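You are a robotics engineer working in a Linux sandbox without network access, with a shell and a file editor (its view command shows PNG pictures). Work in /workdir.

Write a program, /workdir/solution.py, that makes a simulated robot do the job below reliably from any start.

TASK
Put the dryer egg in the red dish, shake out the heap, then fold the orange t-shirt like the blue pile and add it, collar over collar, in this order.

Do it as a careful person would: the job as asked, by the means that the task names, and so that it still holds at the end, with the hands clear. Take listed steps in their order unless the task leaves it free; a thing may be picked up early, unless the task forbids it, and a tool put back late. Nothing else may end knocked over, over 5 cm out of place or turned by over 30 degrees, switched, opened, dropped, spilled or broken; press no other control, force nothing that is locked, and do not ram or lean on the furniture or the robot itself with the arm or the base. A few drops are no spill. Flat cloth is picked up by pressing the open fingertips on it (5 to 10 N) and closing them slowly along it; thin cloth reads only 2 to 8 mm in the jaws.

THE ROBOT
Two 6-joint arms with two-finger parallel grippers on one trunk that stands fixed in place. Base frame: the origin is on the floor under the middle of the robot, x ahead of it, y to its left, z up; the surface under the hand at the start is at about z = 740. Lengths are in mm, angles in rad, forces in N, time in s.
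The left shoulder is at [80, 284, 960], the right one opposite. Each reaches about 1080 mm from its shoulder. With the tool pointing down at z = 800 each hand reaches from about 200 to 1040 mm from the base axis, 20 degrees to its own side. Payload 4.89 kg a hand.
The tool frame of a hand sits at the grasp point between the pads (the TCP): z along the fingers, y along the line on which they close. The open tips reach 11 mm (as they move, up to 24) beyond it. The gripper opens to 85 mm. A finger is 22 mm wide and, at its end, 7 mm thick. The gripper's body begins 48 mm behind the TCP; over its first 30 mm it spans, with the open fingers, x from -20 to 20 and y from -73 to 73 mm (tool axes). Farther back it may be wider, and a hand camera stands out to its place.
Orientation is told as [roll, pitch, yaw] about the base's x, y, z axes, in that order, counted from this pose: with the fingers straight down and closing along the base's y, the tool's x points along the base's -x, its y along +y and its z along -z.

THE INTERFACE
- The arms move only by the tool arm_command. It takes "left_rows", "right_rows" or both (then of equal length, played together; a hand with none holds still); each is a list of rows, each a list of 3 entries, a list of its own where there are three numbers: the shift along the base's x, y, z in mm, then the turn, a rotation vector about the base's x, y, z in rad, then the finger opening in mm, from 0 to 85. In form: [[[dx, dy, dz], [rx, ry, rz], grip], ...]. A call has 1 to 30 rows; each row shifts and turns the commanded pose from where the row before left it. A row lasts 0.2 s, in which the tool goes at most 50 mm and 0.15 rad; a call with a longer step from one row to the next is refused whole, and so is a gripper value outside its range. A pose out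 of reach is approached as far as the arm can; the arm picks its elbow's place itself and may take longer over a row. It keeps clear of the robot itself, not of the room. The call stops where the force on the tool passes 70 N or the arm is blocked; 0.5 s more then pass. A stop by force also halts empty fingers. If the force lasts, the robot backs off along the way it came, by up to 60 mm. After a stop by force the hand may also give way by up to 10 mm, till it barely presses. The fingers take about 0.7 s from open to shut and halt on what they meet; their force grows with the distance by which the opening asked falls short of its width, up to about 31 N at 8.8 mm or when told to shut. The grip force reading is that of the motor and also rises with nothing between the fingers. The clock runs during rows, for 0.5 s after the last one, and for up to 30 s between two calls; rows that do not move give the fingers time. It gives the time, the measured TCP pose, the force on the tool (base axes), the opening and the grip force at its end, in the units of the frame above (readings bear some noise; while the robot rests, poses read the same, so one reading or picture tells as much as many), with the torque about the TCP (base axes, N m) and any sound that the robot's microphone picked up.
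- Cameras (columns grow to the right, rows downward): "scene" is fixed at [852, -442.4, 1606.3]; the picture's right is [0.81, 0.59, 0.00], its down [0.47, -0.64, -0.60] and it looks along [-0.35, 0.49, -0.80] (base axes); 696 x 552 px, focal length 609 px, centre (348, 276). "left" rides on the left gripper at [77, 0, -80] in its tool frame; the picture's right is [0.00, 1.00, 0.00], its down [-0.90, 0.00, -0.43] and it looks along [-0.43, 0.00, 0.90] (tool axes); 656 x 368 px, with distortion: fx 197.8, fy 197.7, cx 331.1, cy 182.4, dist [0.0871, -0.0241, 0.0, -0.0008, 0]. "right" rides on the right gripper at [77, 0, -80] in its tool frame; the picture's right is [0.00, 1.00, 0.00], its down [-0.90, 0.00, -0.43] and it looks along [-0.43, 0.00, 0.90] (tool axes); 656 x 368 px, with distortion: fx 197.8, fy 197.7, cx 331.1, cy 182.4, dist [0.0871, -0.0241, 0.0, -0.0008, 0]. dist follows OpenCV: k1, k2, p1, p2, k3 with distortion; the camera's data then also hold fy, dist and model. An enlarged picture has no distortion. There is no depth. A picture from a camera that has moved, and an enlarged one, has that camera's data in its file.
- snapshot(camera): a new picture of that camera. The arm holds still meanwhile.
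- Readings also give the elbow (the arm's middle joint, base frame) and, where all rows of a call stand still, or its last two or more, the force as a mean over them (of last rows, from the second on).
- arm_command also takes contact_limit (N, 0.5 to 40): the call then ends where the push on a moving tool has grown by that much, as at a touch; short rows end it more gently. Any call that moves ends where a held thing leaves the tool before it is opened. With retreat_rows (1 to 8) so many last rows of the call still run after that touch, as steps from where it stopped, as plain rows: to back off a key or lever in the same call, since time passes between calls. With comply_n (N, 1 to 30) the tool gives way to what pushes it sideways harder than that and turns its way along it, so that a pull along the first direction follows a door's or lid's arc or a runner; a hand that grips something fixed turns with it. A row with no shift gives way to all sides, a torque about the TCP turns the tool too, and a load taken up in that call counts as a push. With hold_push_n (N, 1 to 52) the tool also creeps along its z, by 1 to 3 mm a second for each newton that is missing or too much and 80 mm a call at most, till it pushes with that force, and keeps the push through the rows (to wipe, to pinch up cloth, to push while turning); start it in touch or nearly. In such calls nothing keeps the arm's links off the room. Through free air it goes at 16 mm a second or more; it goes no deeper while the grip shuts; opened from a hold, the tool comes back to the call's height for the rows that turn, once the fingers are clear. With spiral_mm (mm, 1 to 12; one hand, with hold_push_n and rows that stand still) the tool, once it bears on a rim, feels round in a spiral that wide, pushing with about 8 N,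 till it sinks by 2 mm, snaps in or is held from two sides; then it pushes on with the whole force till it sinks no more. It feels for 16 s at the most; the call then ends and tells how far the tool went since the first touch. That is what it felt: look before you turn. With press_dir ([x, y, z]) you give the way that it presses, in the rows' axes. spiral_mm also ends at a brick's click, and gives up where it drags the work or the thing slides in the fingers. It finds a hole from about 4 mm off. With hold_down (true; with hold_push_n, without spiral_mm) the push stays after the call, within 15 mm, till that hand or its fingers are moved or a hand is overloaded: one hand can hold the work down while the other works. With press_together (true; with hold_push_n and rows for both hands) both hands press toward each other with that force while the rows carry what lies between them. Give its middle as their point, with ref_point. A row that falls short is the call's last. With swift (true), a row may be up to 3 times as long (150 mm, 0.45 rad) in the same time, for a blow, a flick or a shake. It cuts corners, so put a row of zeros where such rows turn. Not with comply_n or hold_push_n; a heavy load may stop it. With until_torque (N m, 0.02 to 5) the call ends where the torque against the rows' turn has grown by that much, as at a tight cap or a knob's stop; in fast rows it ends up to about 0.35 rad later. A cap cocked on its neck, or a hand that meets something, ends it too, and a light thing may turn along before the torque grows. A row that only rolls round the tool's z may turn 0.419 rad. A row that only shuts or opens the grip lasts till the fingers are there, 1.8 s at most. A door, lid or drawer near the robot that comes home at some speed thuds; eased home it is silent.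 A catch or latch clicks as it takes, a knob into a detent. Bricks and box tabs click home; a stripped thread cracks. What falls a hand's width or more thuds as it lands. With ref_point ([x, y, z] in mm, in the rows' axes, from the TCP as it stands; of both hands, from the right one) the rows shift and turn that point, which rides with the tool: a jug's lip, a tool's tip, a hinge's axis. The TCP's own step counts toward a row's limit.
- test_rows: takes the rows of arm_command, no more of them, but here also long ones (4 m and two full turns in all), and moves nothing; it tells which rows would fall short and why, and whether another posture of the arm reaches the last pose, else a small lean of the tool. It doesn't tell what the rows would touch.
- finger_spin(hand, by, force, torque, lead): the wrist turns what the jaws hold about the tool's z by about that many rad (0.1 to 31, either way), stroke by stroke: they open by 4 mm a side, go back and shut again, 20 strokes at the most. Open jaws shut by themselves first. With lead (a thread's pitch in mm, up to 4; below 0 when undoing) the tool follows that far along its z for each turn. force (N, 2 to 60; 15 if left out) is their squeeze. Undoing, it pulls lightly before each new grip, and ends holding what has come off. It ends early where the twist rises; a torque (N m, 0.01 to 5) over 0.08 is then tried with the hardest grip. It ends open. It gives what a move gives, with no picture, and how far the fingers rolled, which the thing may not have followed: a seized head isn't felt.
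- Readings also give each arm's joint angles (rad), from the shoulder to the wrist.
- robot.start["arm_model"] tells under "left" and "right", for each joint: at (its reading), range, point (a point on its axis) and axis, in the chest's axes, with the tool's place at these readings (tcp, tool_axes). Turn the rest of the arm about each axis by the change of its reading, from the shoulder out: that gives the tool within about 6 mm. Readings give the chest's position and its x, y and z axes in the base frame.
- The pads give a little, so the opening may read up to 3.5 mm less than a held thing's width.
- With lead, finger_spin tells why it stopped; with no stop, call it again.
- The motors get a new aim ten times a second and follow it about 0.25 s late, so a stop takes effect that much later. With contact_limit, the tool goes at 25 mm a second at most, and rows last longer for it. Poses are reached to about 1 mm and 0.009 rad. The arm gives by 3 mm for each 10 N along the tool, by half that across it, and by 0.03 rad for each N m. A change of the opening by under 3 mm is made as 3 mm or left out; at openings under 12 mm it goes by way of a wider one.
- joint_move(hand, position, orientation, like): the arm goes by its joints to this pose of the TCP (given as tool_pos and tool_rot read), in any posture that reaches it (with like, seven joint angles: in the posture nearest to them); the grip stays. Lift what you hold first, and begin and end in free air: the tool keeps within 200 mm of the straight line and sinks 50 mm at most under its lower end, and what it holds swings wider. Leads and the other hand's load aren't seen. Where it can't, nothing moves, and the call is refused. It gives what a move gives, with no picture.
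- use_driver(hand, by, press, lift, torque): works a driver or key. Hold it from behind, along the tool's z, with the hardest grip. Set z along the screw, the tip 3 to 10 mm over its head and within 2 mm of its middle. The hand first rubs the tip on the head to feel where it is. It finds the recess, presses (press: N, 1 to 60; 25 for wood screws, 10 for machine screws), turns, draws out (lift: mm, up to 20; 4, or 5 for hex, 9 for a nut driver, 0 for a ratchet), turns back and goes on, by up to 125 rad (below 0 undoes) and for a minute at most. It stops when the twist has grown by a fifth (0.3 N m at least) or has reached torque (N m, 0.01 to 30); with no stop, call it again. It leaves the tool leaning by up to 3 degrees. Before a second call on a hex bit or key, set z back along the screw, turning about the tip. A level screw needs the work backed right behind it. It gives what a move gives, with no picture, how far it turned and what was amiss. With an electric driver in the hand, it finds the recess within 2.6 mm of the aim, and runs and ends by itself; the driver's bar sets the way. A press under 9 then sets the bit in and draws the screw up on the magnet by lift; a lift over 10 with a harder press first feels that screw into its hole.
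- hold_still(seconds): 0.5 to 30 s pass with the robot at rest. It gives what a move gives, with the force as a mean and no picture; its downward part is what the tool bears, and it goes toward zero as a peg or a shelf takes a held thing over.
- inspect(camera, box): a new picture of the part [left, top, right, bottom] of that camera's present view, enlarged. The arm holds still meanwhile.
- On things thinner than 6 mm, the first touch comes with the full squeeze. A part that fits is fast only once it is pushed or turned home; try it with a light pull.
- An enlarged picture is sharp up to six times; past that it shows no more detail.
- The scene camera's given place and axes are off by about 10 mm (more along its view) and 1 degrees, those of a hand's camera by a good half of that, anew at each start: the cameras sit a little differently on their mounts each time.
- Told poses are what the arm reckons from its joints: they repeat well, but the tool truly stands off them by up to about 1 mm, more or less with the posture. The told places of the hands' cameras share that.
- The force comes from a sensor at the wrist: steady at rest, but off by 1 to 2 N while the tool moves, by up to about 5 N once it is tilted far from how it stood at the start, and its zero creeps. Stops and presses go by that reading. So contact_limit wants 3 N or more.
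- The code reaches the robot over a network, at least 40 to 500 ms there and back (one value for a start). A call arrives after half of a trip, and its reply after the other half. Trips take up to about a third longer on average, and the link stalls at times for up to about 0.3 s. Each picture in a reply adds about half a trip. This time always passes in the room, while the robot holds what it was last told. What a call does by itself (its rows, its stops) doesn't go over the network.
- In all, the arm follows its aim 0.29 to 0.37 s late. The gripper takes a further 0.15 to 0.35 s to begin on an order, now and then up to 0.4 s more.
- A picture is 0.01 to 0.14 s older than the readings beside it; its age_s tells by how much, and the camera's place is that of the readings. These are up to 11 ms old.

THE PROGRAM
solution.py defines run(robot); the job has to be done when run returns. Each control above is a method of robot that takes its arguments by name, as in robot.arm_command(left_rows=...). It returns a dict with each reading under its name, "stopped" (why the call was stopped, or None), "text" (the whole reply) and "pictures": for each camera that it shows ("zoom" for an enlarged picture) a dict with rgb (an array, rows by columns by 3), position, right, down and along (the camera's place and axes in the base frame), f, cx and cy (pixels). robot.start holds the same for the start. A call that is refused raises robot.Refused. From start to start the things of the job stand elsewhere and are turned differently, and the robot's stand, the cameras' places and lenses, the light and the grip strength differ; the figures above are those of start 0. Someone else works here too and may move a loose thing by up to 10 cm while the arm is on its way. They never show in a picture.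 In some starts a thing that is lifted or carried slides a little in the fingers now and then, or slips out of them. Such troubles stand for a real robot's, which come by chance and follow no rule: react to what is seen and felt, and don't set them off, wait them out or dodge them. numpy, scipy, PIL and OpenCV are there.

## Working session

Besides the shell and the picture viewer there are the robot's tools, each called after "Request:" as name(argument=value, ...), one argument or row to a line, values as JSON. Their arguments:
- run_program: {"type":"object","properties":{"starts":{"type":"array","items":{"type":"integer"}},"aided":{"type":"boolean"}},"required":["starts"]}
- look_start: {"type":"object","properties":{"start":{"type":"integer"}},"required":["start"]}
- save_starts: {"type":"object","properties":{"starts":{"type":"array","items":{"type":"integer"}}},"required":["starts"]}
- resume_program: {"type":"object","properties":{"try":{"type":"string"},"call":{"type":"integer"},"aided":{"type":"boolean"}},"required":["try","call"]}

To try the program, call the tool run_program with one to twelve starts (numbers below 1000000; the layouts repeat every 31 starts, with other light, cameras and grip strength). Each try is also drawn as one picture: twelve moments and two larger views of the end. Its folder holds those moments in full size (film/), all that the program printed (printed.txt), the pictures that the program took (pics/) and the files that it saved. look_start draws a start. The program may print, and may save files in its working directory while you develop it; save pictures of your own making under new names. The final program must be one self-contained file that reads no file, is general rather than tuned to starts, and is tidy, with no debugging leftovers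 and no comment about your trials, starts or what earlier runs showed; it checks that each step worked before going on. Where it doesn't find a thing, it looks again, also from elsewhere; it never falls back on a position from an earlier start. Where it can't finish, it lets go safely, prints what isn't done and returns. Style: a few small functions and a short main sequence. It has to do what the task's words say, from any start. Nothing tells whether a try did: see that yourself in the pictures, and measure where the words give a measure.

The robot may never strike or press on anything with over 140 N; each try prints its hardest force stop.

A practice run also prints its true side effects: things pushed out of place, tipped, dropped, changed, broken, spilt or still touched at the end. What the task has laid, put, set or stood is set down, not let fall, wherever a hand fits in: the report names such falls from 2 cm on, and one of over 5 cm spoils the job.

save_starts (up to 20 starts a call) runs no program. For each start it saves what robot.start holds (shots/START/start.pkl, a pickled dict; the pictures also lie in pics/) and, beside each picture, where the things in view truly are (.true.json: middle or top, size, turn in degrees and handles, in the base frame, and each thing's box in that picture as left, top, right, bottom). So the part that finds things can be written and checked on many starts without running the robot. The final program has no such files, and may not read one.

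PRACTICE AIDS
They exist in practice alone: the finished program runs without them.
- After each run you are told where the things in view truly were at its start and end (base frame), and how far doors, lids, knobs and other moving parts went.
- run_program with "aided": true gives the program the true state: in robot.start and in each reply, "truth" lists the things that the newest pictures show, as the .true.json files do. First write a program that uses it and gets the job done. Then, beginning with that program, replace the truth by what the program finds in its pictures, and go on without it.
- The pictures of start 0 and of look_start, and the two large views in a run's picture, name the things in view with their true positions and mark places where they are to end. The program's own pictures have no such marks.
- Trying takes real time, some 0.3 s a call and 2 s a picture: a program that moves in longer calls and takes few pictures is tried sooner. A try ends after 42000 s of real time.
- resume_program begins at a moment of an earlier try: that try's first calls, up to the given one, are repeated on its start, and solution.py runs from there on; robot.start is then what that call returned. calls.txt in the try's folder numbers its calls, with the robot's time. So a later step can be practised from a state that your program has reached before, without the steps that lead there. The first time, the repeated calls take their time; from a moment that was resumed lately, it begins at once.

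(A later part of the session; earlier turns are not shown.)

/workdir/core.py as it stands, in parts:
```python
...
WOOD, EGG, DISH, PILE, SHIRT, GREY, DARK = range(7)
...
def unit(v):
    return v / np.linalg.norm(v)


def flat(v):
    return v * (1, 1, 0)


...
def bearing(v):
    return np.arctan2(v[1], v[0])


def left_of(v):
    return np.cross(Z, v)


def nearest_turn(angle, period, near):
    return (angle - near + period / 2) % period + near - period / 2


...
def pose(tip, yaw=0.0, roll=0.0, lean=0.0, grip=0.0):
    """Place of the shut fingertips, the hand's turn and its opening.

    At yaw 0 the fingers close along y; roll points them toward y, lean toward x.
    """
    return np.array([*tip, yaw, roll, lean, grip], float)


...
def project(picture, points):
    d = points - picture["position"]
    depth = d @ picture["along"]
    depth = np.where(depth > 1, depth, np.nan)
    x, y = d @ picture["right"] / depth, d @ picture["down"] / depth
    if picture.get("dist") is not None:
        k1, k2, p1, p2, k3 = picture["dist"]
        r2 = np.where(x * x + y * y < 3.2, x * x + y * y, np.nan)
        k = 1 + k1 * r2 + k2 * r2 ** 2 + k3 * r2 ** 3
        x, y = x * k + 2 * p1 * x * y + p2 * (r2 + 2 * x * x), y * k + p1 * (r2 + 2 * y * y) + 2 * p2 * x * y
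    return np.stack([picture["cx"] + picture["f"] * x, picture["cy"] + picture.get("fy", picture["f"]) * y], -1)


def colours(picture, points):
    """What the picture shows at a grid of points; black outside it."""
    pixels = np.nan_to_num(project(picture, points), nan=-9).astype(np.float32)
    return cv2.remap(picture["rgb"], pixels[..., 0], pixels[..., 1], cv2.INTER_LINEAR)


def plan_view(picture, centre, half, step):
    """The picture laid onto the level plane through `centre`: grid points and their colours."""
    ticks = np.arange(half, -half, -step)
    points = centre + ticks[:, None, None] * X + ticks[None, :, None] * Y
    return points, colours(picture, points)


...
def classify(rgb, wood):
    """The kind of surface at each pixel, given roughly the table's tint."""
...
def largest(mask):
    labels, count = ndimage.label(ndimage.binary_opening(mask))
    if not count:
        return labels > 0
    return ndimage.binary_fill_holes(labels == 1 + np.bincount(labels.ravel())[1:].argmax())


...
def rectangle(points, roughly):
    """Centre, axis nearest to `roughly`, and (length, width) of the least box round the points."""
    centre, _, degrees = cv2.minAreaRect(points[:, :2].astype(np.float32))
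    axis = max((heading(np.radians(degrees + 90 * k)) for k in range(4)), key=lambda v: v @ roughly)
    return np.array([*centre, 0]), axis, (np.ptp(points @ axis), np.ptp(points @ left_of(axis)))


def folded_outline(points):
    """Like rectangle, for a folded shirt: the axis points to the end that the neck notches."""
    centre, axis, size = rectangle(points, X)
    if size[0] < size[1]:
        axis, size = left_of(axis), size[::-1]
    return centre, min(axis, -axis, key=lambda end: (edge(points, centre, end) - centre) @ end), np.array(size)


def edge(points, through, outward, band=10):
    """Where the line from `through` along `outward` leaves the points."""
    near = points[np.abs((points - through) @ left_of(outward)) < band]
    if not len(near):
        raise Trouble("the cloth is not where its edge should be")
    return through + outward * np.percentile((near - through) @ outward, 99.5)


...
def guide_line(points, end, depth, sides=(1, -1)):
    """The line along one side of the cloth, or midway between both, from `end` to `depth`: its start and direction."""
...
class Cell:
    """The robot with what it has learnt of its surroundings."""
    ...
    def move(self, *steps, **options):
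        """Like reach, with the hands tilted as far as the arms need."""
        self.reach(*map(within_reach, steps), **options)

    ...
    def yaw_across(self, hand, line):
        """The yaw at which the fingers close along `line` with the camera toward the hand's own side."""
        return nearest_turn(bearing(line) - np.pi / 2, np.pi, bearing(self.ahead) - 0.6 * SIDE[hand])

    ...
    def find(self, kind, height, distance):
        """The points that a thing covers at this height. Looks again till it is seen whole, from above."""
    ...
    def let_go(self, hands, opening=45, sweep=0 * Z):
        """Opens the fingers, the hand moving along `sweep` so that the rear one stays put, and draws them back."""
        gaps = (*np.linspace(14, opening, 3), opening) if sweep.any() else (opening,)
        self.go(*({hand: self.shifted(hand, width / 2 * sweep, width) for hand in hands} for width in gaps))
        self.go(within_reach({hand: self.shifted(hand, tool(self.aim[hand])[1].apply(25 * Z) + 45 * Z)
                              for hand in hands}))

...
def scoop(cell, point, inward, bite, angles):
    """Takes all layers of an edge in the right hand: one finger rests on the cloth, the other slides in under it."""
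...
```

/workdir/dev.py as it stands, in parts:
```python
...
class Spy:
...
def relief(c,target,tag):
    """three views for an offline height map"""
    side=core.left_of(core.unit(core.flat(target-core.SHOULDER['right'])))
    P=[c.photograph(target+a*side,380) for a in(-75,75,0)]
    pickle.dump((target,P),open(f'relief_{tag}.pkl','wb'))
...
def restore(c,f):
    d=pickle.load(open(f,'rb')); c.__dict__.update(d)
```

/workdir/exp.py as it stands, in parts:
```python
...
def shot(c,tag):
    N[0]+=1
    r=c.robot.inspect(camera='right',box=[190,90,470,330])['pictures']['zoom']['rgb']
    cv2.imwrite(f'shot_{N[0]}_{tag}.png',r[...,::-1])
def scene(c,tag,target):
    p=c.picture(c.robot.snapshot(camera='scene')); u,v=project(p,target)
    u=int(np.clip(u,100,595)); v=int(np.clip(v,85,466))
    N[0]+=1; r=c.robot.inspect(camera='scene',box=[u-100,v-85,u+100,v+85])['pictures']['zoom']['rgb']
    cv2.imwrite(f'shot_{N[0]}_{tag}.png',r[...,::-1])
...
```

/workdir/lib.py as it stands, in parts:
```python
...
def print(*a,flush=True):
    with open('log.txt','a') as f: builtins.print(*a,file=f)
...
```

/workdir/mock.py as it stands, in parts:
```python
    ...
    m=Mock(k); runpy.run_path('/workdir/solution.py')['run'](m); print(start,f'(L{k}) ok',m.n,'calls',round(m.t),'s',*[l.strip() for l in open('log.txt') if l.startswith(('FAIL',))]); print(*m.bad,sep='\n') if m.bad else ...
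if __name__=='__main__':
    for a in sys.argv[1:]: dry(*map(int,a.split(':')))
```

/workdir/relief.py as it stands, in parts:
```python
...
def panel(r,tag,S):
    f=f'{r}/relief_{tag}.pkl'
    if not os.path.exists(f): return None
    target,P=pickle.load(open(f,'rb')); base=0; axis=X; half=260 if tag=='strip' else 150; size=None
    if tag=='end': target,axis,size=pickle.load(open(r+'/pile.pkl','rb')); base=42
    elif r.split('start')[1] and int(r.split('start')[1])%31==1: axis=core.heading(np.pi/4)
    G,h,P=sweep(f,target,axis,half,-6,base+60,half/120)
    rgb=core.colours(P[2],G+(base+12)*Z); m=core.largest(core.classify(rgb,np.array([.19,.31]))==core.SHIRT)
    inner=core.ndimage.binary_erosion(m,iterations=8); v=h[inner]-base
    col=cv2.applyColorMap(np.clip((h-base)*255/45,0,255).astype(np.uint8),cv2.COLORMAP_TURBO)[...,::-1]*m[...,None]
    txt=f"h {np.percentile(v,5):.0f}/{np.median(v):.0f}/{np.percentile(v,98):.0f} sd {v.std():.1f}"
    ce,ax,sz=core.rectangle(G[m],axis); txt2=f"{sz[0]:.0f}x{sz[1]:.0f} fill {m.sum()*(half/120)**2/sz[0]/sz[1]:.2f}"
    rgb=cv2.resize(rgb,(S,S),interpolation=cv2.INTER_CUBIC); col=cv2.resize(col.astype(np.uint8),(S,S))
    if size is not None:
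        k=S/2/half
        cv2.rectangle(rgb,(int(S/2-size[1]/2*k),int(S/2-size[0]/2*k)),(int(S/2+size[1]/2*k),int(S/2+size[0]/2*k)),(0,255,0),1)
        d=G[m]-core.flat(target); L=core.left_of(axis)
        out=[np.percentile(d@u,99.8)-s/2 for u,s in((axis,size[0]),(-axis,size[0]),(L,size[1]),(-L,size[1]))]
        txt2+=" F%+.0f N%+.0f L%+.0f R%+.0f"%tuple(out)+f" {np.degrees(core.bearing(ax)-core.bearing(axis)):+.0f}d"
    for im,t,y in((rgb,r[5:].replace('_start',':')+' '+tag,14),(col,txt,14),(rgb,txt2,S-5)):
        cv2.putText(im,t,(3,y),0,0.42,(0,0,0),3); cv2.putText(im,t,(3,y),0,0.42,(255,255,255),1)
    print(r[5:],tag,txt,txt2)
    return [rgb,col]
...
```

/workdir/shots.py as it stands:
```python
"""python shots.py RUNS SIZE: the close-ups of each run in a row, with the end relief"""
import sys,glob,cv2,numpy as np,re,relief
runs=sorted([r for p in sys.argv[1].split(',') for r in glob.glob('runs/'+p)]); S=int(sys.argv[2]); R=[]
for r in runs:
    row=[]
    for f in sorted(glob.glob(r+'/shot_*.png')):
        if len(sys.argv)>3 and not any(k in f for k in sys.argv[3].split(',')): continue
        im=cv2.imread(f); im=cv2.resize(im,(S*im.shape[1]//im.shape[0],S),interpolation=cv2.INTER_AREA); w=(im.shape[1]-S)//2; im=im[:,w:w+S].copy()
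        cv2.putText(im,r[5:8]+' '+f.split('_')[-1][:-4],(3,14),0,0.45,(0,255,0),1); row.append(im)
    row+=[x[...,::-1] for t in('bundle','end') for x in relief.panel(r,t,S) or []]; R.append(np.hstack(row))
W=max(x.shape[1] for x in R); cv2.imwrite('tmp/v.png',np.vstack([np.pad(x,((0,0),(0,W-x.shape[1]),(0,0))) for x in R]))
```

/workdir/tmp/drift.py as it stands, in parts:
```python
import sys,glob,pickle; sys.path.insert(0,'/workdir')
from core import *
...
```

```bash
cd /workdir && cp solution.py tmp/sol_030.py && cat runs/030_*/printed.txt | head; cat runs/030_start373/pics/$(ls runs/030_start373/pics | grep zoom.json | tail -1); echo; cat > judge.py <<'EOF'
"""python judge.py RUNS SIZE COLS : pile before, bundle and result from the program's own pictures, in the pile's frame"""
import sys,glob,json,cv2,re; sys.path.insert(0,'/workdir')
from core import *
W=np.array([.19,.31])
def load(f):
    j=json.load(open(f[:-4]+'.json')); p={k:(np.array(v,float) if isinstance(v,list) else v) for k,v in j.items()}
    p['position']=p['position']-740*Z; p['rgb']=cv2.imread(f)[...,::-1].copy(); return p
def seen(p,kind,h):
    c=p['position']+p['along']*(h-p['position'][2])/p['along'][2]; G,rgb=plan_view(p,c,260,1.0)
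    return G[largest(ndimage.binary_closing(classify(rgb,W)==kind,iterations=2))]
def view(p,c,axis,h,S,half=150):
    t=np.linspace(half,-half,S); return colours(p,flat(c)+h*Z+t[:,None,None]*axis+t[None,:,None]*left_of(axis))
def label(im,t,y): cv2.putText(im,t,(3,y),0,0.45,(0,0,0),3); cv2.putText(im,t,(3,y),0,0.45,(255,255,255),1)
if __name__=='__main__':
    S,n=int(sys.argv[2]),int(sys.argv[3]); L=[]
    for r in sorted([r for p in sys.argv[1].split(',') for r in glob.glob('runs/'+p)],key=lambda f:[int(x) for x in re.findall(r'\d+',f)]):
        F=sorted(glob.glob(r+'/pics/*_zoom.png')); P=[load(f) for f in F[-10:]]
        k=max(i for i,p in enumerate(P) if len(seen(p,PILE,34))>30000); B=seen(P[k],PILE,34); c,axis,size=folded_outline(B); left=left_of(axis)
        O=seen(P[-1],SHIRT,54); d=flat(O)-c; u,v=d@axis,d@left
        out=[np.percentile(x,99.8)-s/2 for x,s in((u,size[0]),(-u,size[0]),(v,size[1]),(-v,size[1]))]
        ce,ax,sz=rectangle(O,axis); a,b=(flat(O)-ce)@ax,(flat(O)-ce)@left_of(ax)
        def stick(x,y):
            e=np.array([x[(y>t)&(y<t+6)].max() for t in np.arange(np.percentile(y,12),np.percentile(y,88),6)]); return x.max()-np.median(e)
        st=[stick(a,b),stick(-a,b),stick(b,a),stick(-b,a)]
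        t1=f"{sz[0]-size[0]:+.0f}x{sz[1]-size[1]:+.0f} {np.degrees(bearing(ax)-bearing(axis)):+.0f}d fill {len(O)/sz[0]/sz[1]:.2f}"; t2="F%+.0f N%+.0f L%+.0f R%+.0f"%tuple(out)
        print(r[5:],f'pile {size[0]:.0f}x{size[1]:.0f}',t1,t2,'stick',np.round(st).astype(int).tolist(),open(r+'/printed.txt').read().strip()[:150])
        ims=[view(P[-1],c,axis,54,S)]
        if len(sys.argv)>4:
            Q=seen(P[k+1],SHIRT,18); cb,ab,_=rectangle(Q,axis); ims.insert(0,view(P[k+1],cb,ab,18,S))
        if not L: L.append(view(P[k],c,axis,34,S)); L+=[L[0]*0]*(len(ims)-1)
        q=S/300; cv2.rectangle(ims[-1],(int(S/2-size[1]/2*q),int(S/2-size[0]/2*q)),(int(S/2+size[1]/2*q),int(S/2+size[0]/2*q)),(0,255,0),1)
        label(ims[-1],r[5:].replace('_start',':')+' '+t1,14); label(ims[-1],t2,S-5); L+=ims
    while len(L)%n: L.append(L[0]*0)
    cv2.imwrite('tmp/v.png',np.vstack([np.hstack(L[i:i+n]) for i in range(0,len(L),n)])[...,::-1])
EOF
python judge.py '030_*' 300 6 b
```

```text
{"position": [857.9, -204.1, 1128.4], "right": [-0.2597, 0.9657, 0.0058], "down": [0.6397, 0.1675, 0.7503], "along": [0.7235, 0.1985, -0.6611], "f": 334.3, "cx": 329.0, "cy": 292.9, "age_s": 0.032}
030_start373 pile 230x184 -13x+26 -5d fill 0.80 F-5 N-11 L+11 R+8 stick [17, 8, 5, 2] 
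030_start374 pile 221x180 -3x+9 +6d fill 0.90 F-7 N+7 L+0 R+8 stick [8, 1, 1, 4] 
030_start377 pile 222x180 -7x+6 +1d fill 0.90 F-11 N-1 L+5 R-3 stick [6, 2, 1, 5] 
030_start378 pile 219x178 -5x+10 +0d fill 0.88 F-5 N-7 L+4 R+2 stick [12, 3, 2, 2] 
030_start379 pile 222x181 +0x+18 +1d fill 0.87 F-2 N-3 L+11 R+1 stick [11, 2, 1, 9] 
030_start381 pile 215x175 -14x+27 +3d fill 0.89 F-4 N-11 L+10 R+8 stick [9, 0, 2, 8] 
030_start385 pile 224x182 -10x+16 +6d fill 0.91 F-8 N+2 L+10 R+2 stick [6, 2, 1, 9] 
030_start389 pile 217x177 -15x+29 +6d fill 0.85 F-8 N-6 L+10 R+11 stick [9, 6, 1, 6] 
030_start390 pile 222x181 -1x+8 +4d fill 0.90 F-10 N+4 L+2 R+6 stick [11, 3, 2, 4] 
030_start391 pile 225x183 -3x+10 +1d fill 0.92 F-3 N-5 L+10 R-4 stick [10, 2, 2, 2] 
030_start397 pile 225x184 -0x-3 +2d fill 0.92 F-5 N-3 L-10 R+4 stick [10, 2, 3, 1] 
030_start400 pile 223x181 -10x+8 +6d fill 0.92 F-15 N+10 L+4 R+8 stick [8, 1, 1, 5] 
```

View /workdir/tmp/v.png

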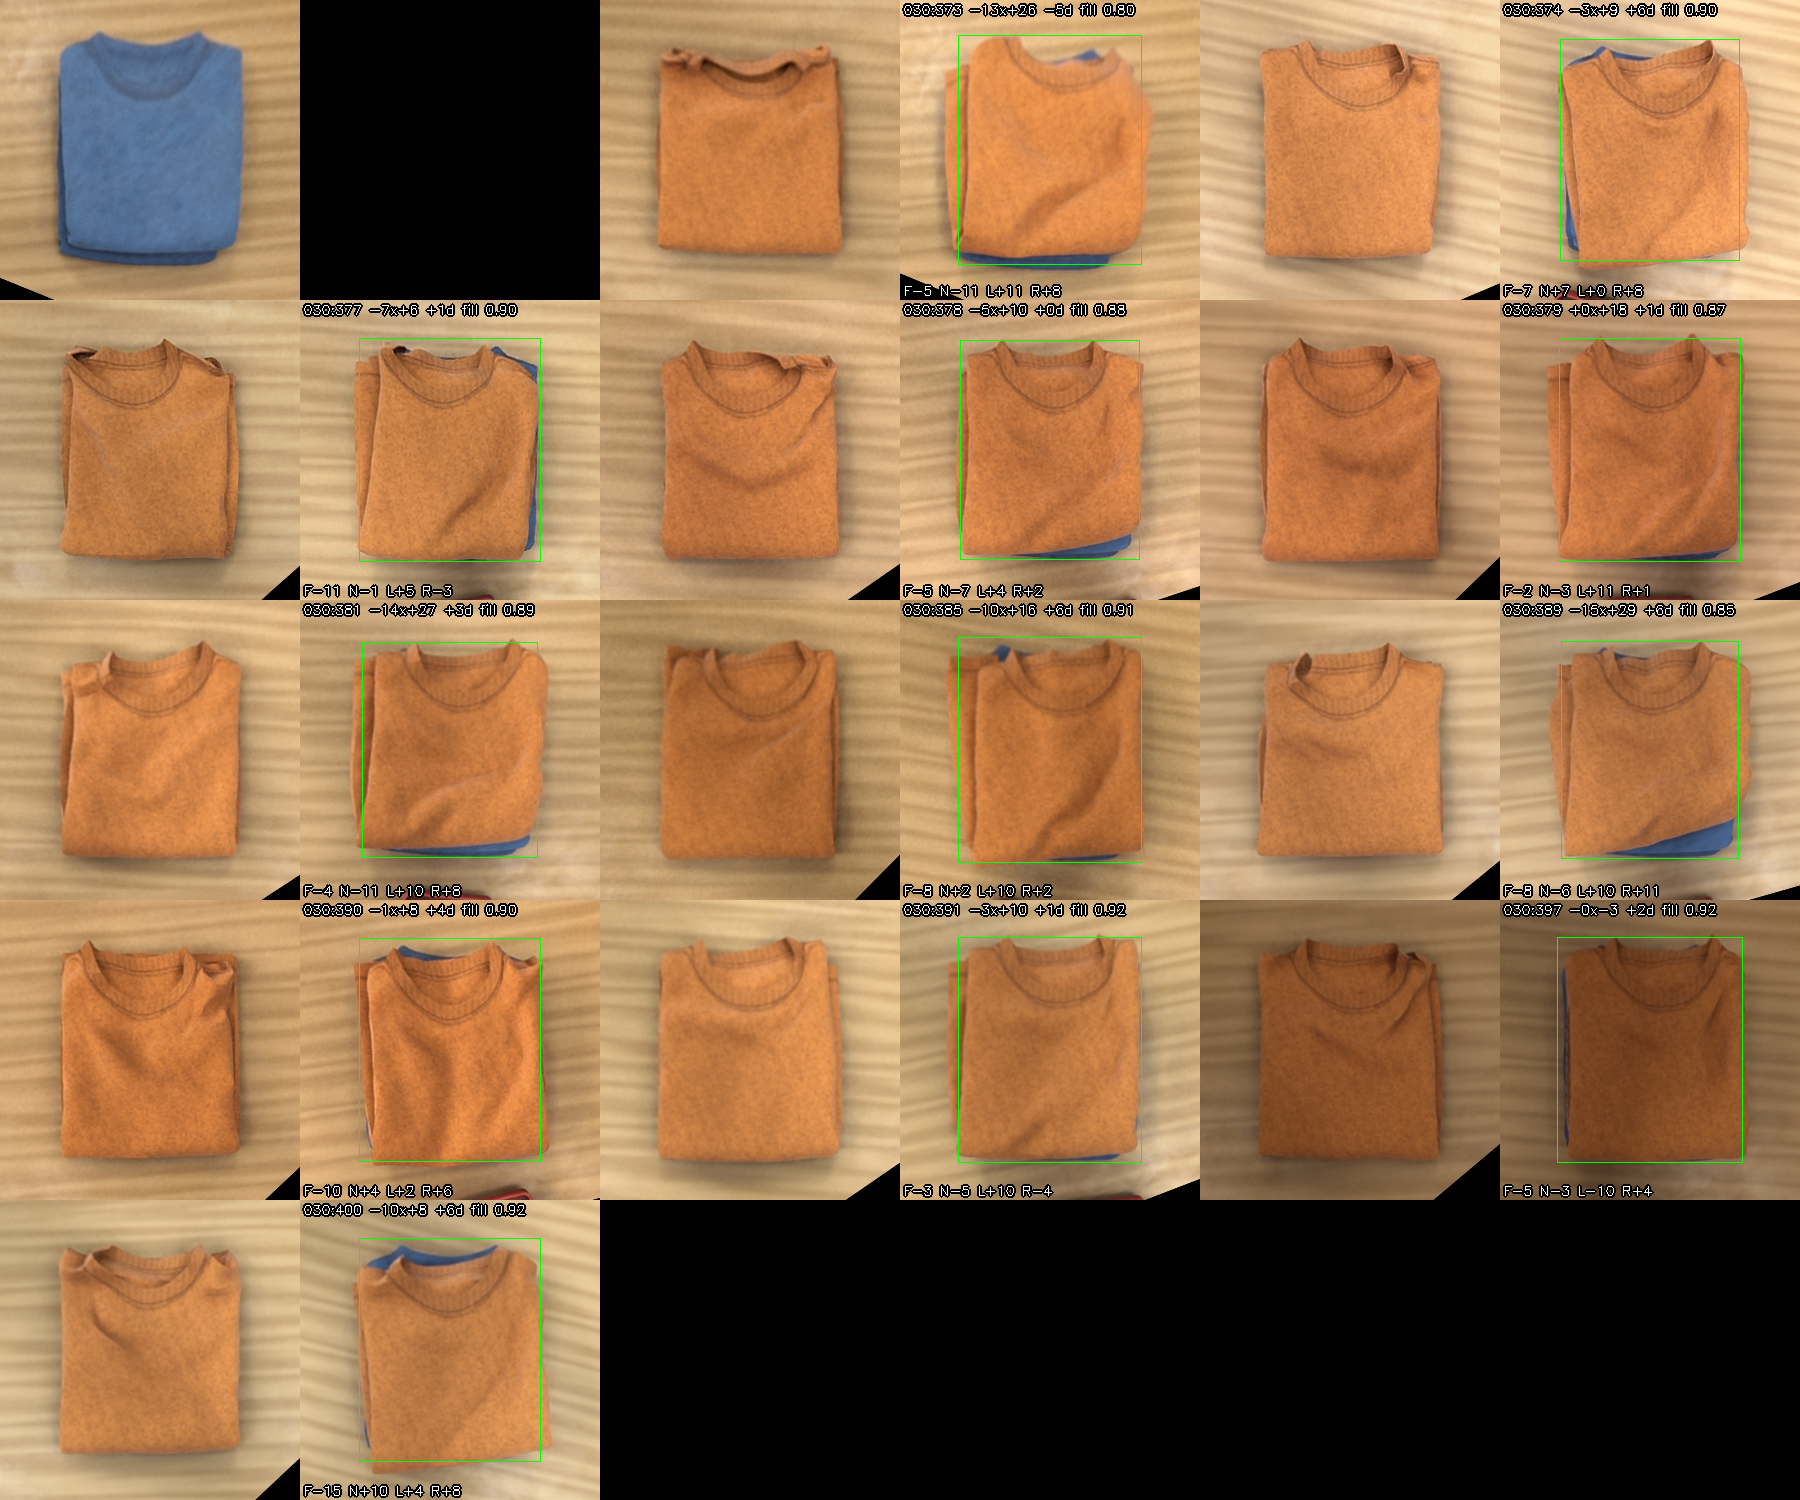

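```bash
cd /workdir && grep KEPT runs/029_start{220,225,217}/log.txt; cat >> exp.py <<'EOF'
def t2(c,at=100,bite=40,slant=0.25,swerve=0.25,path=((0,85),(-70,110),(65,110),(20,82),(0,54)),along=6,beyond=15,roll=None,release=36,pace=30,look=True,first=((20,30),(60,75))):
    centre,axis,size=folded_outline(c.find(PILE,34,400))
    cloth,(length,width)=c.find(SHIRT,18,400),c.fold_size
    middle,back=guide_line(cloth,-c.ahead,160); trail,laid=left_of(-back),left_of(axis)
    side=edge(cloth,middle-at*back,-trail); yaw=c.yaw_across('right',trail); turn=nearest_turn(bearing(laid)-bearing(trail),2*np.pi,0)
    goal=centre+(at+along-length/2)*axis+((side-middle)@trail+bite-beyond)*laid
    core.scoop(c,side,trail,bite,(yaw,slant,0))
    if look: shot(c,'shut')
    start,run_up=flat(c.aim['right'][:3]),width-bite+52
    approach=laid-swerve*(start-goal)@axis/max(100,(start-goal)@laid-run_up)*axis
    away=unit(goal+run_up*approach-start); roll=roll or [slant]*9
    P=[(start+first[0][0]*away,first[0][1],0),(start+first[1][0]*away,first[1][1],turn/3)]+[(goal+(o+run_up*(i<2))*approach,h,turn) for i,(o,h) in enumerate(path)]
    P=[{'right':pose(p+h*Z,yaw+t,r)} for (p,h,t),r in zip(P,roll)]
    for a,b,tag in((0,3,'foot'),(3,5,'top'),(5,9,'laid')):
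        c.move(*P[a:b],pace=pace)
        if look: scene(c,tag,flat(c.aim['right'][:3])+50*Z+50*laid)
    c.let_go(['right'],release,-laid)
    c.places[SHIRT]=centre; pickle.dump((centre,axis,size),open('pile.pkl','wb')); dev.relief(c,centre+55*Z,'end')
EOF
cat > solution.py <<'EOF'
import sys,os; sys.path.insert(0,'/workdir')
import dev,exp
from core import *
V={31:dict(at=106,path=((0,90),(-70,125),(40,125),(10,90),(0,54))),
   32:dict(at=106,path=((-10,150),(-45,190),(115,170),(45,125),(12,85),(0,54)),first=((15,35),(50,100))),
   33:dict(at=106,slant=0.6,path=((0,90),(-70,115),(35,115),(8,85),(0,54))),
   34:dict(at=106,bite=52,path=((0,90),(-70,115),(35,115),(8,85),(0,54)))}
def run(robot):
    n,S=os.path.basename(os.getcwd()).split('_start'); c=Cell(dev.Spy(robot)); dev.restore(c,f'/workdir/runs/029_start{S}/cell_bundle.pkl')
    exp.t2(c,**V[int(n)])
EOF
```

```text
runs/029_start220/log.txt:KEPT flat after call 75
runs/029_start220/log.txt:KEPT strip after call 105
runs/029_start220/log.txt:KEPT bundle after call 124
runs/029_start225/log.txt:KEPT flat after call 78
runs/029_start225/log.txt:KEPT strip after call 110
runs/029_start225/log.txt:KEPT bundle after call 130
runs/029_start217/log.txt:KEPT flat after call 78
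runs/029_start217/log.txt:KEPT strip after call 109
runs/029_start217/log.txt:KEPT bundle after call 129
```

Request:
resume_program(
  try="029_start220",
  call=124,
  aided=true,
)

```text
start 220: the program ran to its end; ended at 266 s after 25 calls; force stops 0; side effects: none; picture: runs/031_start220/film.png
truly, at the start (base frame, mm): dryer egg middle [341.0, -550.0, 761.0], turned 143.0 degrees; egg dish top [319.0, -754.0, 745.0], turned -91.0 degrees; orange t-shirt middle [510.0, -157.0, 771.0], its own corners (two of the hem, then the upper outer ends) [[482.0, -176.0, 748.0], [508.0, -177.0, 741.0], [586.0, -229.0, 741.0], [462.0, -66.0, 742.0]], the middle of its top edge [549.0, -131.0, 742.0], 21% lying open; folded blue t-shirt middle [551.0, -780.0, 771.0], turned -92.0 degrees; folded blue t-shirt middle [549.0, -779.0, 750.0], turned -95.0 degrees; red dish middle [319.0, -754.0, 755.0], turned -91.0 degrees
truly, at the end (base frame, mm): dryer egg middle [322.0, -755.0, 766.0], turned 125.0 degrees; egg dish top [319.0, -754.0, 745.0], turned -91.0 degrees; orange t-shirt middle [537.0, -780.0, 794.0], its own corners (two of the hem, then the upper outer ends) [[630.0, -734.0, 791.0], [631.0, -812.0, 789.0], [531.0, -764.0, 786.0], [561.0, -836.0, 796.0]], the middle of its top edge [641.0, -779.0, 790.0], 27% lying open; folded blue t-shirt middle [551.0, -780.0, 771.0], turned -92.0 degrees; folded blue t-shirt middle [549.0, -779.0, 750.0], turned -95.0 degrees; red dish middle [319.0, -754.0, 755.0], turned -91.0 degrees
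```

Request:
resume_program(
  try="029_start220",
  call=124,
  aided=true,
)

```text
start 220: the program ran to its end; ended at 266 s after 25 calls; force stops 0; side effects: none; picture: runs/032_start220/film.png
truly, at the start (base frame, mm): dryer egg middle [341.0, -550.0, 761.0], turned 143.0 degrees; egg dish top [319.0, -754.0, 745.0], turned -91.0 degrees; orange t-shirt middle [510.0, -157.0, 771.0], its own corners (two of the hem, then the upper outer ends) [[482.0, -176.0, 748.0], [508.0, -177.0, 741.0], [586.0, -229.0, 741.0], [462.0, -66.0, 742.0]], the middle of its top edge [549.0, -131.0, 742.0], 21% lying open; folded blue t-shirt middle [551.0, -780.0, 771.0], turned -92.0 degrees; folded blue t-shirt middle [549.0, -779.0, 750.0], turned -95.0 degrees; red dish middle [319.0, -754.0, 755.0], turned -91.0 degrees
truly, at the end (base frame, mm): dryer egg middle [322.0, -755.0, 766.0], turned 125.0 degrees; egg dish top [319.0, -754.0, 745.0], turned -91.0 degrees; orange t-shirt middle [537.0, -780.0, 795.0], its own corners (two of the hem, then the upper outer ends) [[641.0, -683.0, 788.0], [630.0, -813.0, 788.0], [534.0, -763.0, 786.0], [561.0, -839.0, 796.0]], the middle of its top edge [639.0, -780.0, 794.0], 27% lying open; folded blue t-shirt middle [551.0, -780.0, 771.0], turned -92.0 degrees; folded blue t-shirt middle [549.0, -779.0, 750.0], turned -95.0 degrees; red dish middle [319.0, -754.0, 755.0], turned -91.0 degrees
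```

Request:
resume_program(
  try="029_start220",
  call=124,
  aided=true,
)

```text
start 220: the program ran to its end; ended at 267 s after 25 calls; force stops 0; side effects: none; picture: runs/033_start220/film.png
truly, at the start (base frame, mm): dryer egg middle [341.0, -550.0, 761.0], turned 143.0 degrees; egg dish top [319.0, -754.0, 745.0], turned -91.0 degrees; orange t-shirt middle [510.0, -157.0, 771.0], its own corners (two of the hem, then the upper outer ends) [[482.0, -176.0, 748.0], [508.0, -177.0, 741.0], [586.0, -229.0, 741.0], [462.0, -66.0, 742.0]], the middle of its top edge [549.0, -131.0, 742.0], 21% lying open; folded blue t-shirt middle [551.0, -780.0, 771.0], turned -92.0 degrees; folded blue t-shirt middle [549.0, -779.0, 750.0], turned -95.0 degrees; red dish middle [319.0, -754.0, 755.0], turned -91.0 degrees
truly, at the end (base frame, mm): dryer egg middle [322.0, -755.0, 766.0], turned 125.0 degrees; egg dish top [319.0, -754.0, 745.0], turned -91.0 degrees; orange t-shirt middle [541.0, -776.0, 795.0], its own corners (two of the hem, then the upper outer ends) [[637.0, -733.0, 791.0], [630.0, -816.0, 790.0], [539.0, -759.0, 787.0], [562.0, -837.0, 797.0]], the middle of its top edge [646.0, -787.0, 790.0], 27% lying open; folded blue t-shirt middle [551.0, -780.0, 771.0], turned -92.0 degrees; folded blue t-shirt middle [549.0, -779.0, 750.0], turned -95.0 degrees; red dish middle [319.0, -754.0, 755.0], turned -91.0 degrees
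```

Request:
resume_program(
  try="029_start220",
  call=124,
  aided=true,
)

```text
start 220: the program ran to its end; ended at 267 s after 25 calls; force stops 0; side effects: none; picture: runs/034_start220/film.png
truly, at the start (base frame, mm): dryer egg middle [341.0, -550.0, 761.0], turned 143.0 degrees; egg dish top [319.0, -754.0, 745.0], turned -91.0 degrees; orange t-shirt middle [510.0, -157.0, 771.0], its own corners (two of the hem, then the upper outer ends) [[482.0, -176.0, 748.0], [508.0, -177.0, 741.0], [586.0, -229.0, 741.0], [462.0, -66.0, 742.0]], the middle of its top edge [549.0, -131.0, 742.0], 21% lying open; folded blue t-shirt middle [551.0, -780.0, 771.0], turned -92.0 degrees; folded blue t-shirt middle [549.0, -779.0, 750.0], turned -95.0 degrees; red dish middle [319.0, -754.0, 755.0], turned -91.0 degrees
truly, at the end (base frame, mm): dryer egg middle [322.0, -755.0, 766.0], turned 125.0 degrees; egg dish top [319.0, -754.0, 745.0], turned -91.0 degrees; orange t-shirt middle [540.0, -779.0, 796.0], its own corners (two of the hem, then the upper outer ends) [[636.0, -733.0, 791.0], [628.0, -820.0, 786.0], [537.0, -760.0, 786.0], [561.0, -839.0, 797.0]], the middle of its top edge [642.0, -786.0, 787.0], 26% lying open; folded blue t-shirt middle [551.0, -780.0, 771.0], turned -92.0 degrees; folded blue t-shirt middle [549.0, -779.0, 750.0], turned -95.0 degrees; red dish middle [319.0, -754.0, 755.0], turned -91.0 degrees
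```

```bash
cd /workdir && python shots.py '03[1-4]_*' 300
```

```text
031_start220 end h 14/22/36 sd 5.9 209x208 fill 0.90 F-2 N+1 L+15 R+14 +8d
032_start220 end h 10/22/34 sd 6.6 203x217 fill 0.90 F-1 N-0 L+23 R+15 +10d
033_start220 end h 15/22/34 sd 5.2 209x212 fill 0.88 F-2 N-8 L+15 R+11 +4d
034_start220 end h 15/26/40 sd 6.9 210x209 fill 0.87 F-5 N-5 L+14 R+11 +3d
```

View /workdir/tmp/v.png

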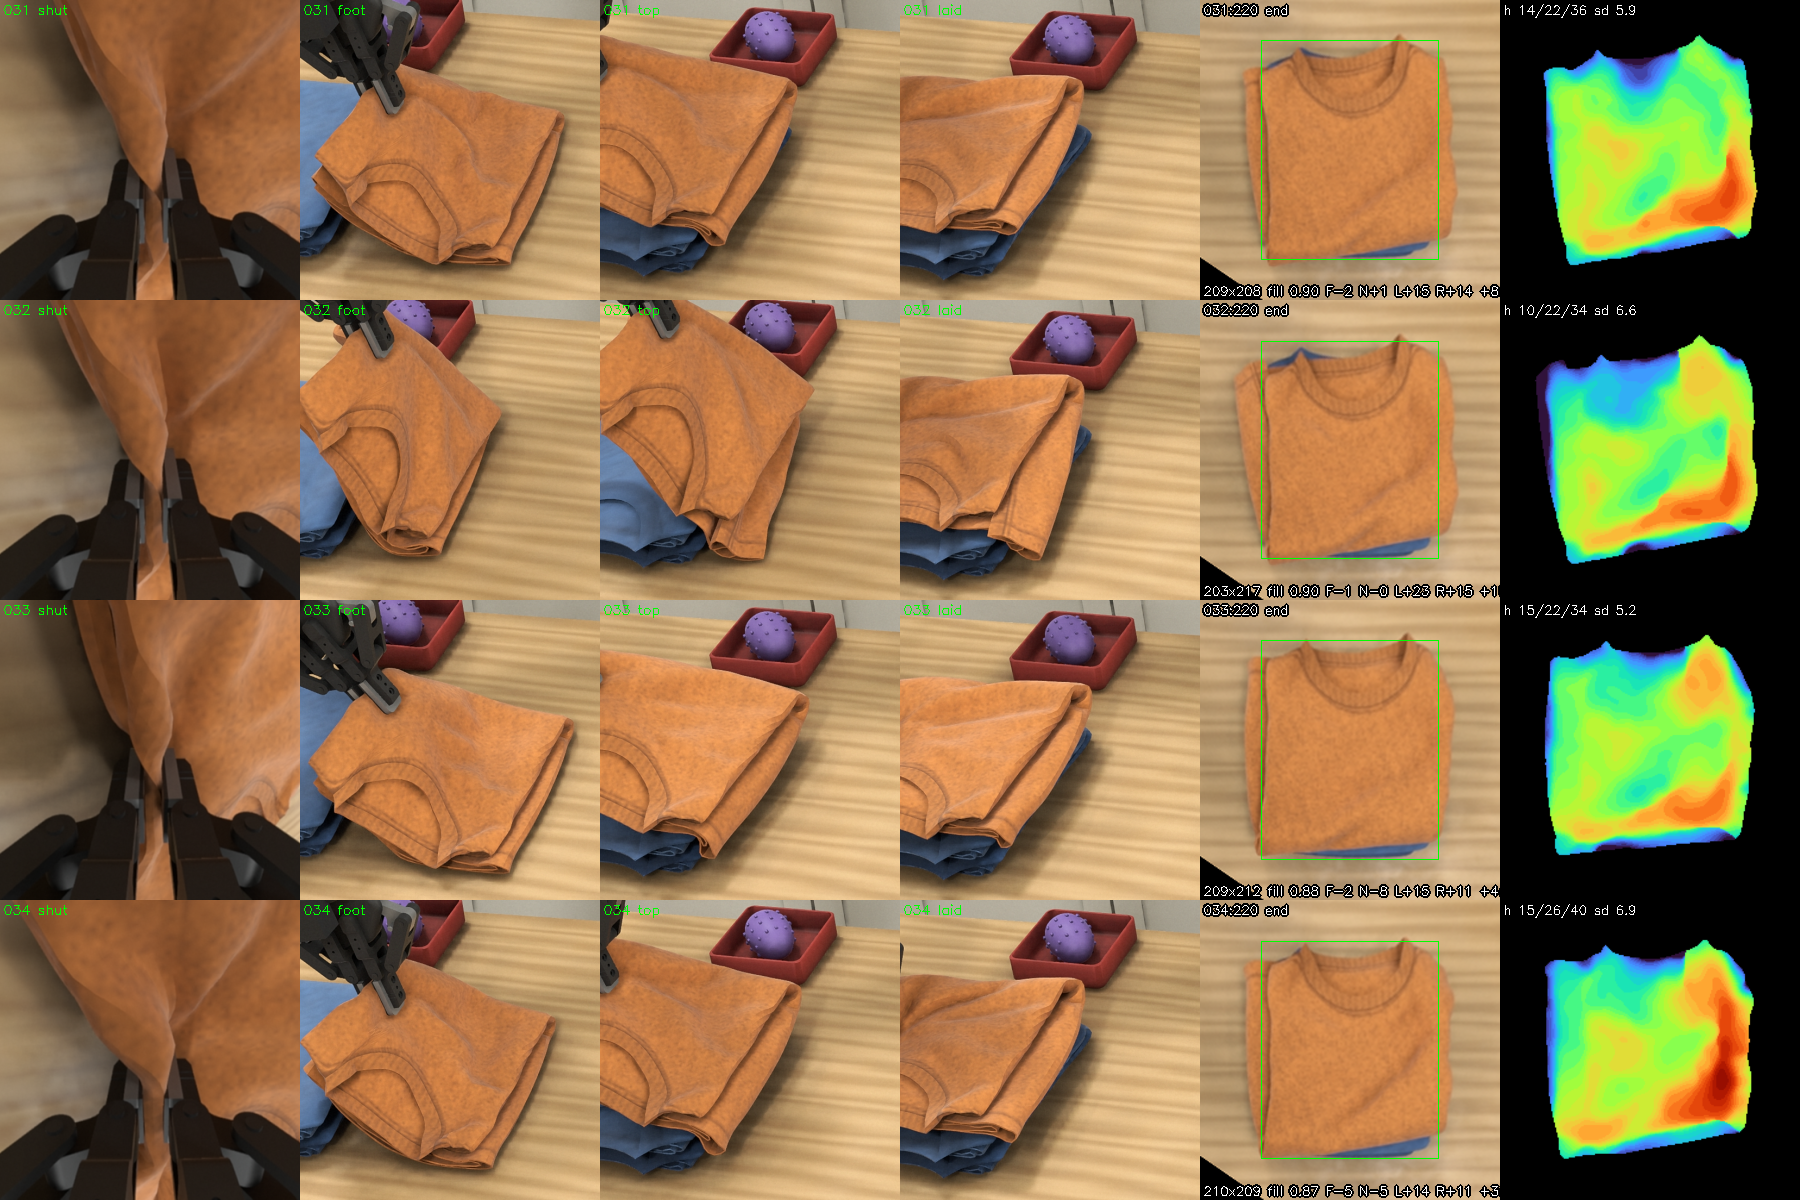

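```bash
cd /workdir && cat > solution.py <<'EOF'
import sys,os; sys.path.insert(0,'/workdir')
import dev,exp
from core import *
V={35:dict(at=104,slant=0.6,path=((0,80),(-60,88),(60,75),(20,64),(0,54)),first=((25,25),(70,60)),look=False),
   36:dict(at=104,slant=0.9,path=((0,80),(-60,92),(60,85),(20,68),(0,56)),first=((25,25),(70,60)),look=False),
   37:dict(at=92,slant=0.6,bite=34,path=((0,80),(-60,92),(60,85),(20,68),(0,54)),first=((25,25),(70,60)),look=False)}
def run(robot):
    n,S=os.path.basename(os.getcwd()).split('_start'); c=Cell(dev.Spy(robot)); dev.restore(c,f'/workdir/runs/029_start{S}/cell_bundle.pkl')
    exp.t2(c,**V[int(n)])
EOF
```

```text
(no output)
```

Request:
resume_program(
  try="029_start220",
  call=124,
  aided=true,
)

```text
start 220: the program ran to its end; ended at 265 s after 18 calls; force stops 0; side effects: none; picture: runs/035_start220/film.png
truly, at the start (base frame, mm): dryer egg middle [341.0, -550.0, 761.0], turned 143.0 degrees; egg dish top [319.0, -754.0, 745.0], turned -91.0 degrees; orange t-shirt middle [510.0, -157.0, 771.0], its own corners (two of the hem, then the upper outer ends) [[482.0, -176.0, 748.0], [508.0, -177.0, 741.0], [586.0, -229.0, 741.0], [462.0, -66.0, 742.0]], the middle of its top edge [549.0, -131.0, 742.0], 21% lying open; folded blue t-shirt middle [551.0, -780.0, 771.0], turned -92.0 degrees; folded blue t-shirt middle [549.0, -779.0, 750.0], turned -95.0 degrees; red dish middle [319.0, -754.0, 755.0], turned -91.0 degrees
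truly, at the end (base frame, mm): dryer egg middle [322.0, -755.0, 766.0], turned 125.0 degrees; egg dish top [319.0, -754.0, 745.0], turned -91.0 degrees; orange t-shirt middle [540.0, -775.0, 791.0], its own corners (two of the hem, then the upper outer ends) [[637.0, -730.0, 791.0], [631.0, -813.0, 788.0], [540.0, -757.0, 787.0], [560.0, -835.0, 797.0]], the middle of its top edge [646.0, -787.0, 789.0], 27% lying open; folded blue t-shirt middle [551.0, -816.0, 771.0], turned -90.0 degrees; folded blue t-shirt middle [549.0, -784.0, 750.0], turned -95.0 degrees; red dish middle [319.0, -754.0, 755.0], turned -91.0 degrees
```

Request:
resume_program(
  try="029_start220",
  call=124,
  aided=true,
)

```text
start 220: the program ran to its end; ended at 267 s after 18 calls; force stops 0; side effects: none; picture: runs/036_start220/film.png
truly, at the start (base frame, mm): dryer egg middle [341.0, -550.0, 761.0], turned 143.0 degrees; egg dish top [319.0, -754.0, 745.0], turned -91.0 degrees; orange t-shirt middle [510.0, -157.0, 771.0], its own corners (two of the hem, then the upper outer ends) [[482.0, -176.0, 748.0], [508.0, -177.0, 741.0], [586.0, -229.0, 741.0], [462.0, -66.0, 742.0]], the middle of its top edge [549.0, -131.0, 742.0], 21% lying open; folded blue t-shirt middle [551.0, -780.0, 771.0], turned -92.0 degrees; folded blue t-shirt middle [549.0, -779.0, 750.0], turned -95.0 degrees; red dish middle [319.0, -754.0, 755.0], turned -91.0 degrees
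truly, at the end (base frame, mm): dryer egg middle [322.0, -755.0, 766.0], turned 125.0 degrees; egg dish top [319.0, -754.0, 745.0], turned -91.0 degrees; orange t-shirt middle [543.0, -775.0, 796.0], its own corners (two of the hem, then the upper outer ends) [[640.0, -737.0, 794.0], [610.0, -802.0, 796.0], [549.0, -756.0, 787.0], [561.0, -840.0, 802.0]], the middle of its top edge [627.0, -787.0, 783.0], 26% lying open; folded blue t-shirt middle [550.0, -787.0, 771.0], turned -92.0 degrees; folded blue t-shirt middle [549.0, -785.0, 750.0], turned -94.0 degrees; red dish middle [319.0, -754.0, 755.0], turned -91.0 degrees
```

Request:
resume_program(
  try="029_start220",
  call=124,
  aided=true,
)

```text
start 220: the program ran to its end; ended at 265 s after 18 calls; force stops 0; side effects: none; picture: runs/037_start220/film.png
truly, at the start (base frame, mm): dryer egg middle [341.0, -550.0, 761.0], turned 143.0 degrees; egg dish top [319.0, -754.0, 745.0], turned -91.0 degrees; orange t-shirt middle [510.0, -157.0, 771.0], its own corners (two of the hem, then the upper outer ends) [[482.0, -176.0, 748.0], [508.0, -177.0, 741.0], [586.0, -229.0, 741.0], [462.0, -66.0, 742.0]], the middle of its top edge [549.0, -131.0, 742.0], 21% lying open; folded blue t-shirt middle [551.0, -780.0, 771.0], turned -92.0 degrees; folded blue t-shirt middle [549.0, -779.0, 750.0], turned -95.0 degrees; red dish middle [319.0, -754.0, 755.0], turned -91.0 degrees
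truly, at the end (base frame, mm): dryer egg middle [322.0, -755.0, 766.0], turned 125.0 degrees; egg dish top [319.0, -754.0, 745.0], turned -91.0 degrees; orange t-shirt middle [534.0, -779.0, 794.0], its own corners (two of the hem, then the upper outer ends) [[627.0, -733.0, 791.0], [611.0, -808.0, 793.0], [533.0, -763.0, 787.0], [559.0, -837.0, 802.0]], the middle of its top edge [634.0, -785.0, 786.0], 27% lying open; folded blue t-shirt middle [552.0, -791.0, 771.0], turned -89.0 degrees; folded blue t-shirt middle [549.0, -781.0, 750.0], turned -94.0 degrees; red dish middle [319.0, -754.0, 755.0], turned -91.0 degrees
```

```bash
cd /workdir && python relief.py '033_*,03[5-7]_*' end 300 4; grep -h scoop runs/03[3567]_*/log.txt | grep -E ' w[0-9]{1,2}\.' | grep -v 'w70' | cut -c1-120
```

```text
033_start220 end h 15/22/34 sd 5.2 209x212 fill 0.88 F-2 N-8 L+15 R+11 +4d
035_start220 end h 9/21/33 sd 5.6 212x199 fill 0.88 F-1 N-10 L+9 R+9 +1d
036_start220 end h 16/24/38 sd 5.6 205x210 fill 0.84 F-5 N-15 L+13 R+16 -0d
037_start220 end h 16/22/32 sd 4.4 214x200 fill 0.87 F-15 N+2 L+8 R+14 -0d
7 [246.7|60] scoop R[ 631 -177  765] r[0.6, -0.0, 0.02] w7.2 F[-1.8 -2.2  7.2] 
7 [247.6|58] scoop R[ 629 -177  765] r[0.6, -0.01, 0.02] w7.2 F[-2.  -2.1  6.7] 
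7 [248.7|73] scoop R[ 629 -182  762] r[0.9, -0.0, 0.02] w4.3 F[-3.7 -3.6 13.3] 
7 [247.7|52] scoop R[ 618 -183  765] r[0.6, -0.0, 0.03] w7.2 F[-2.2 -2.4  9.1] 
```

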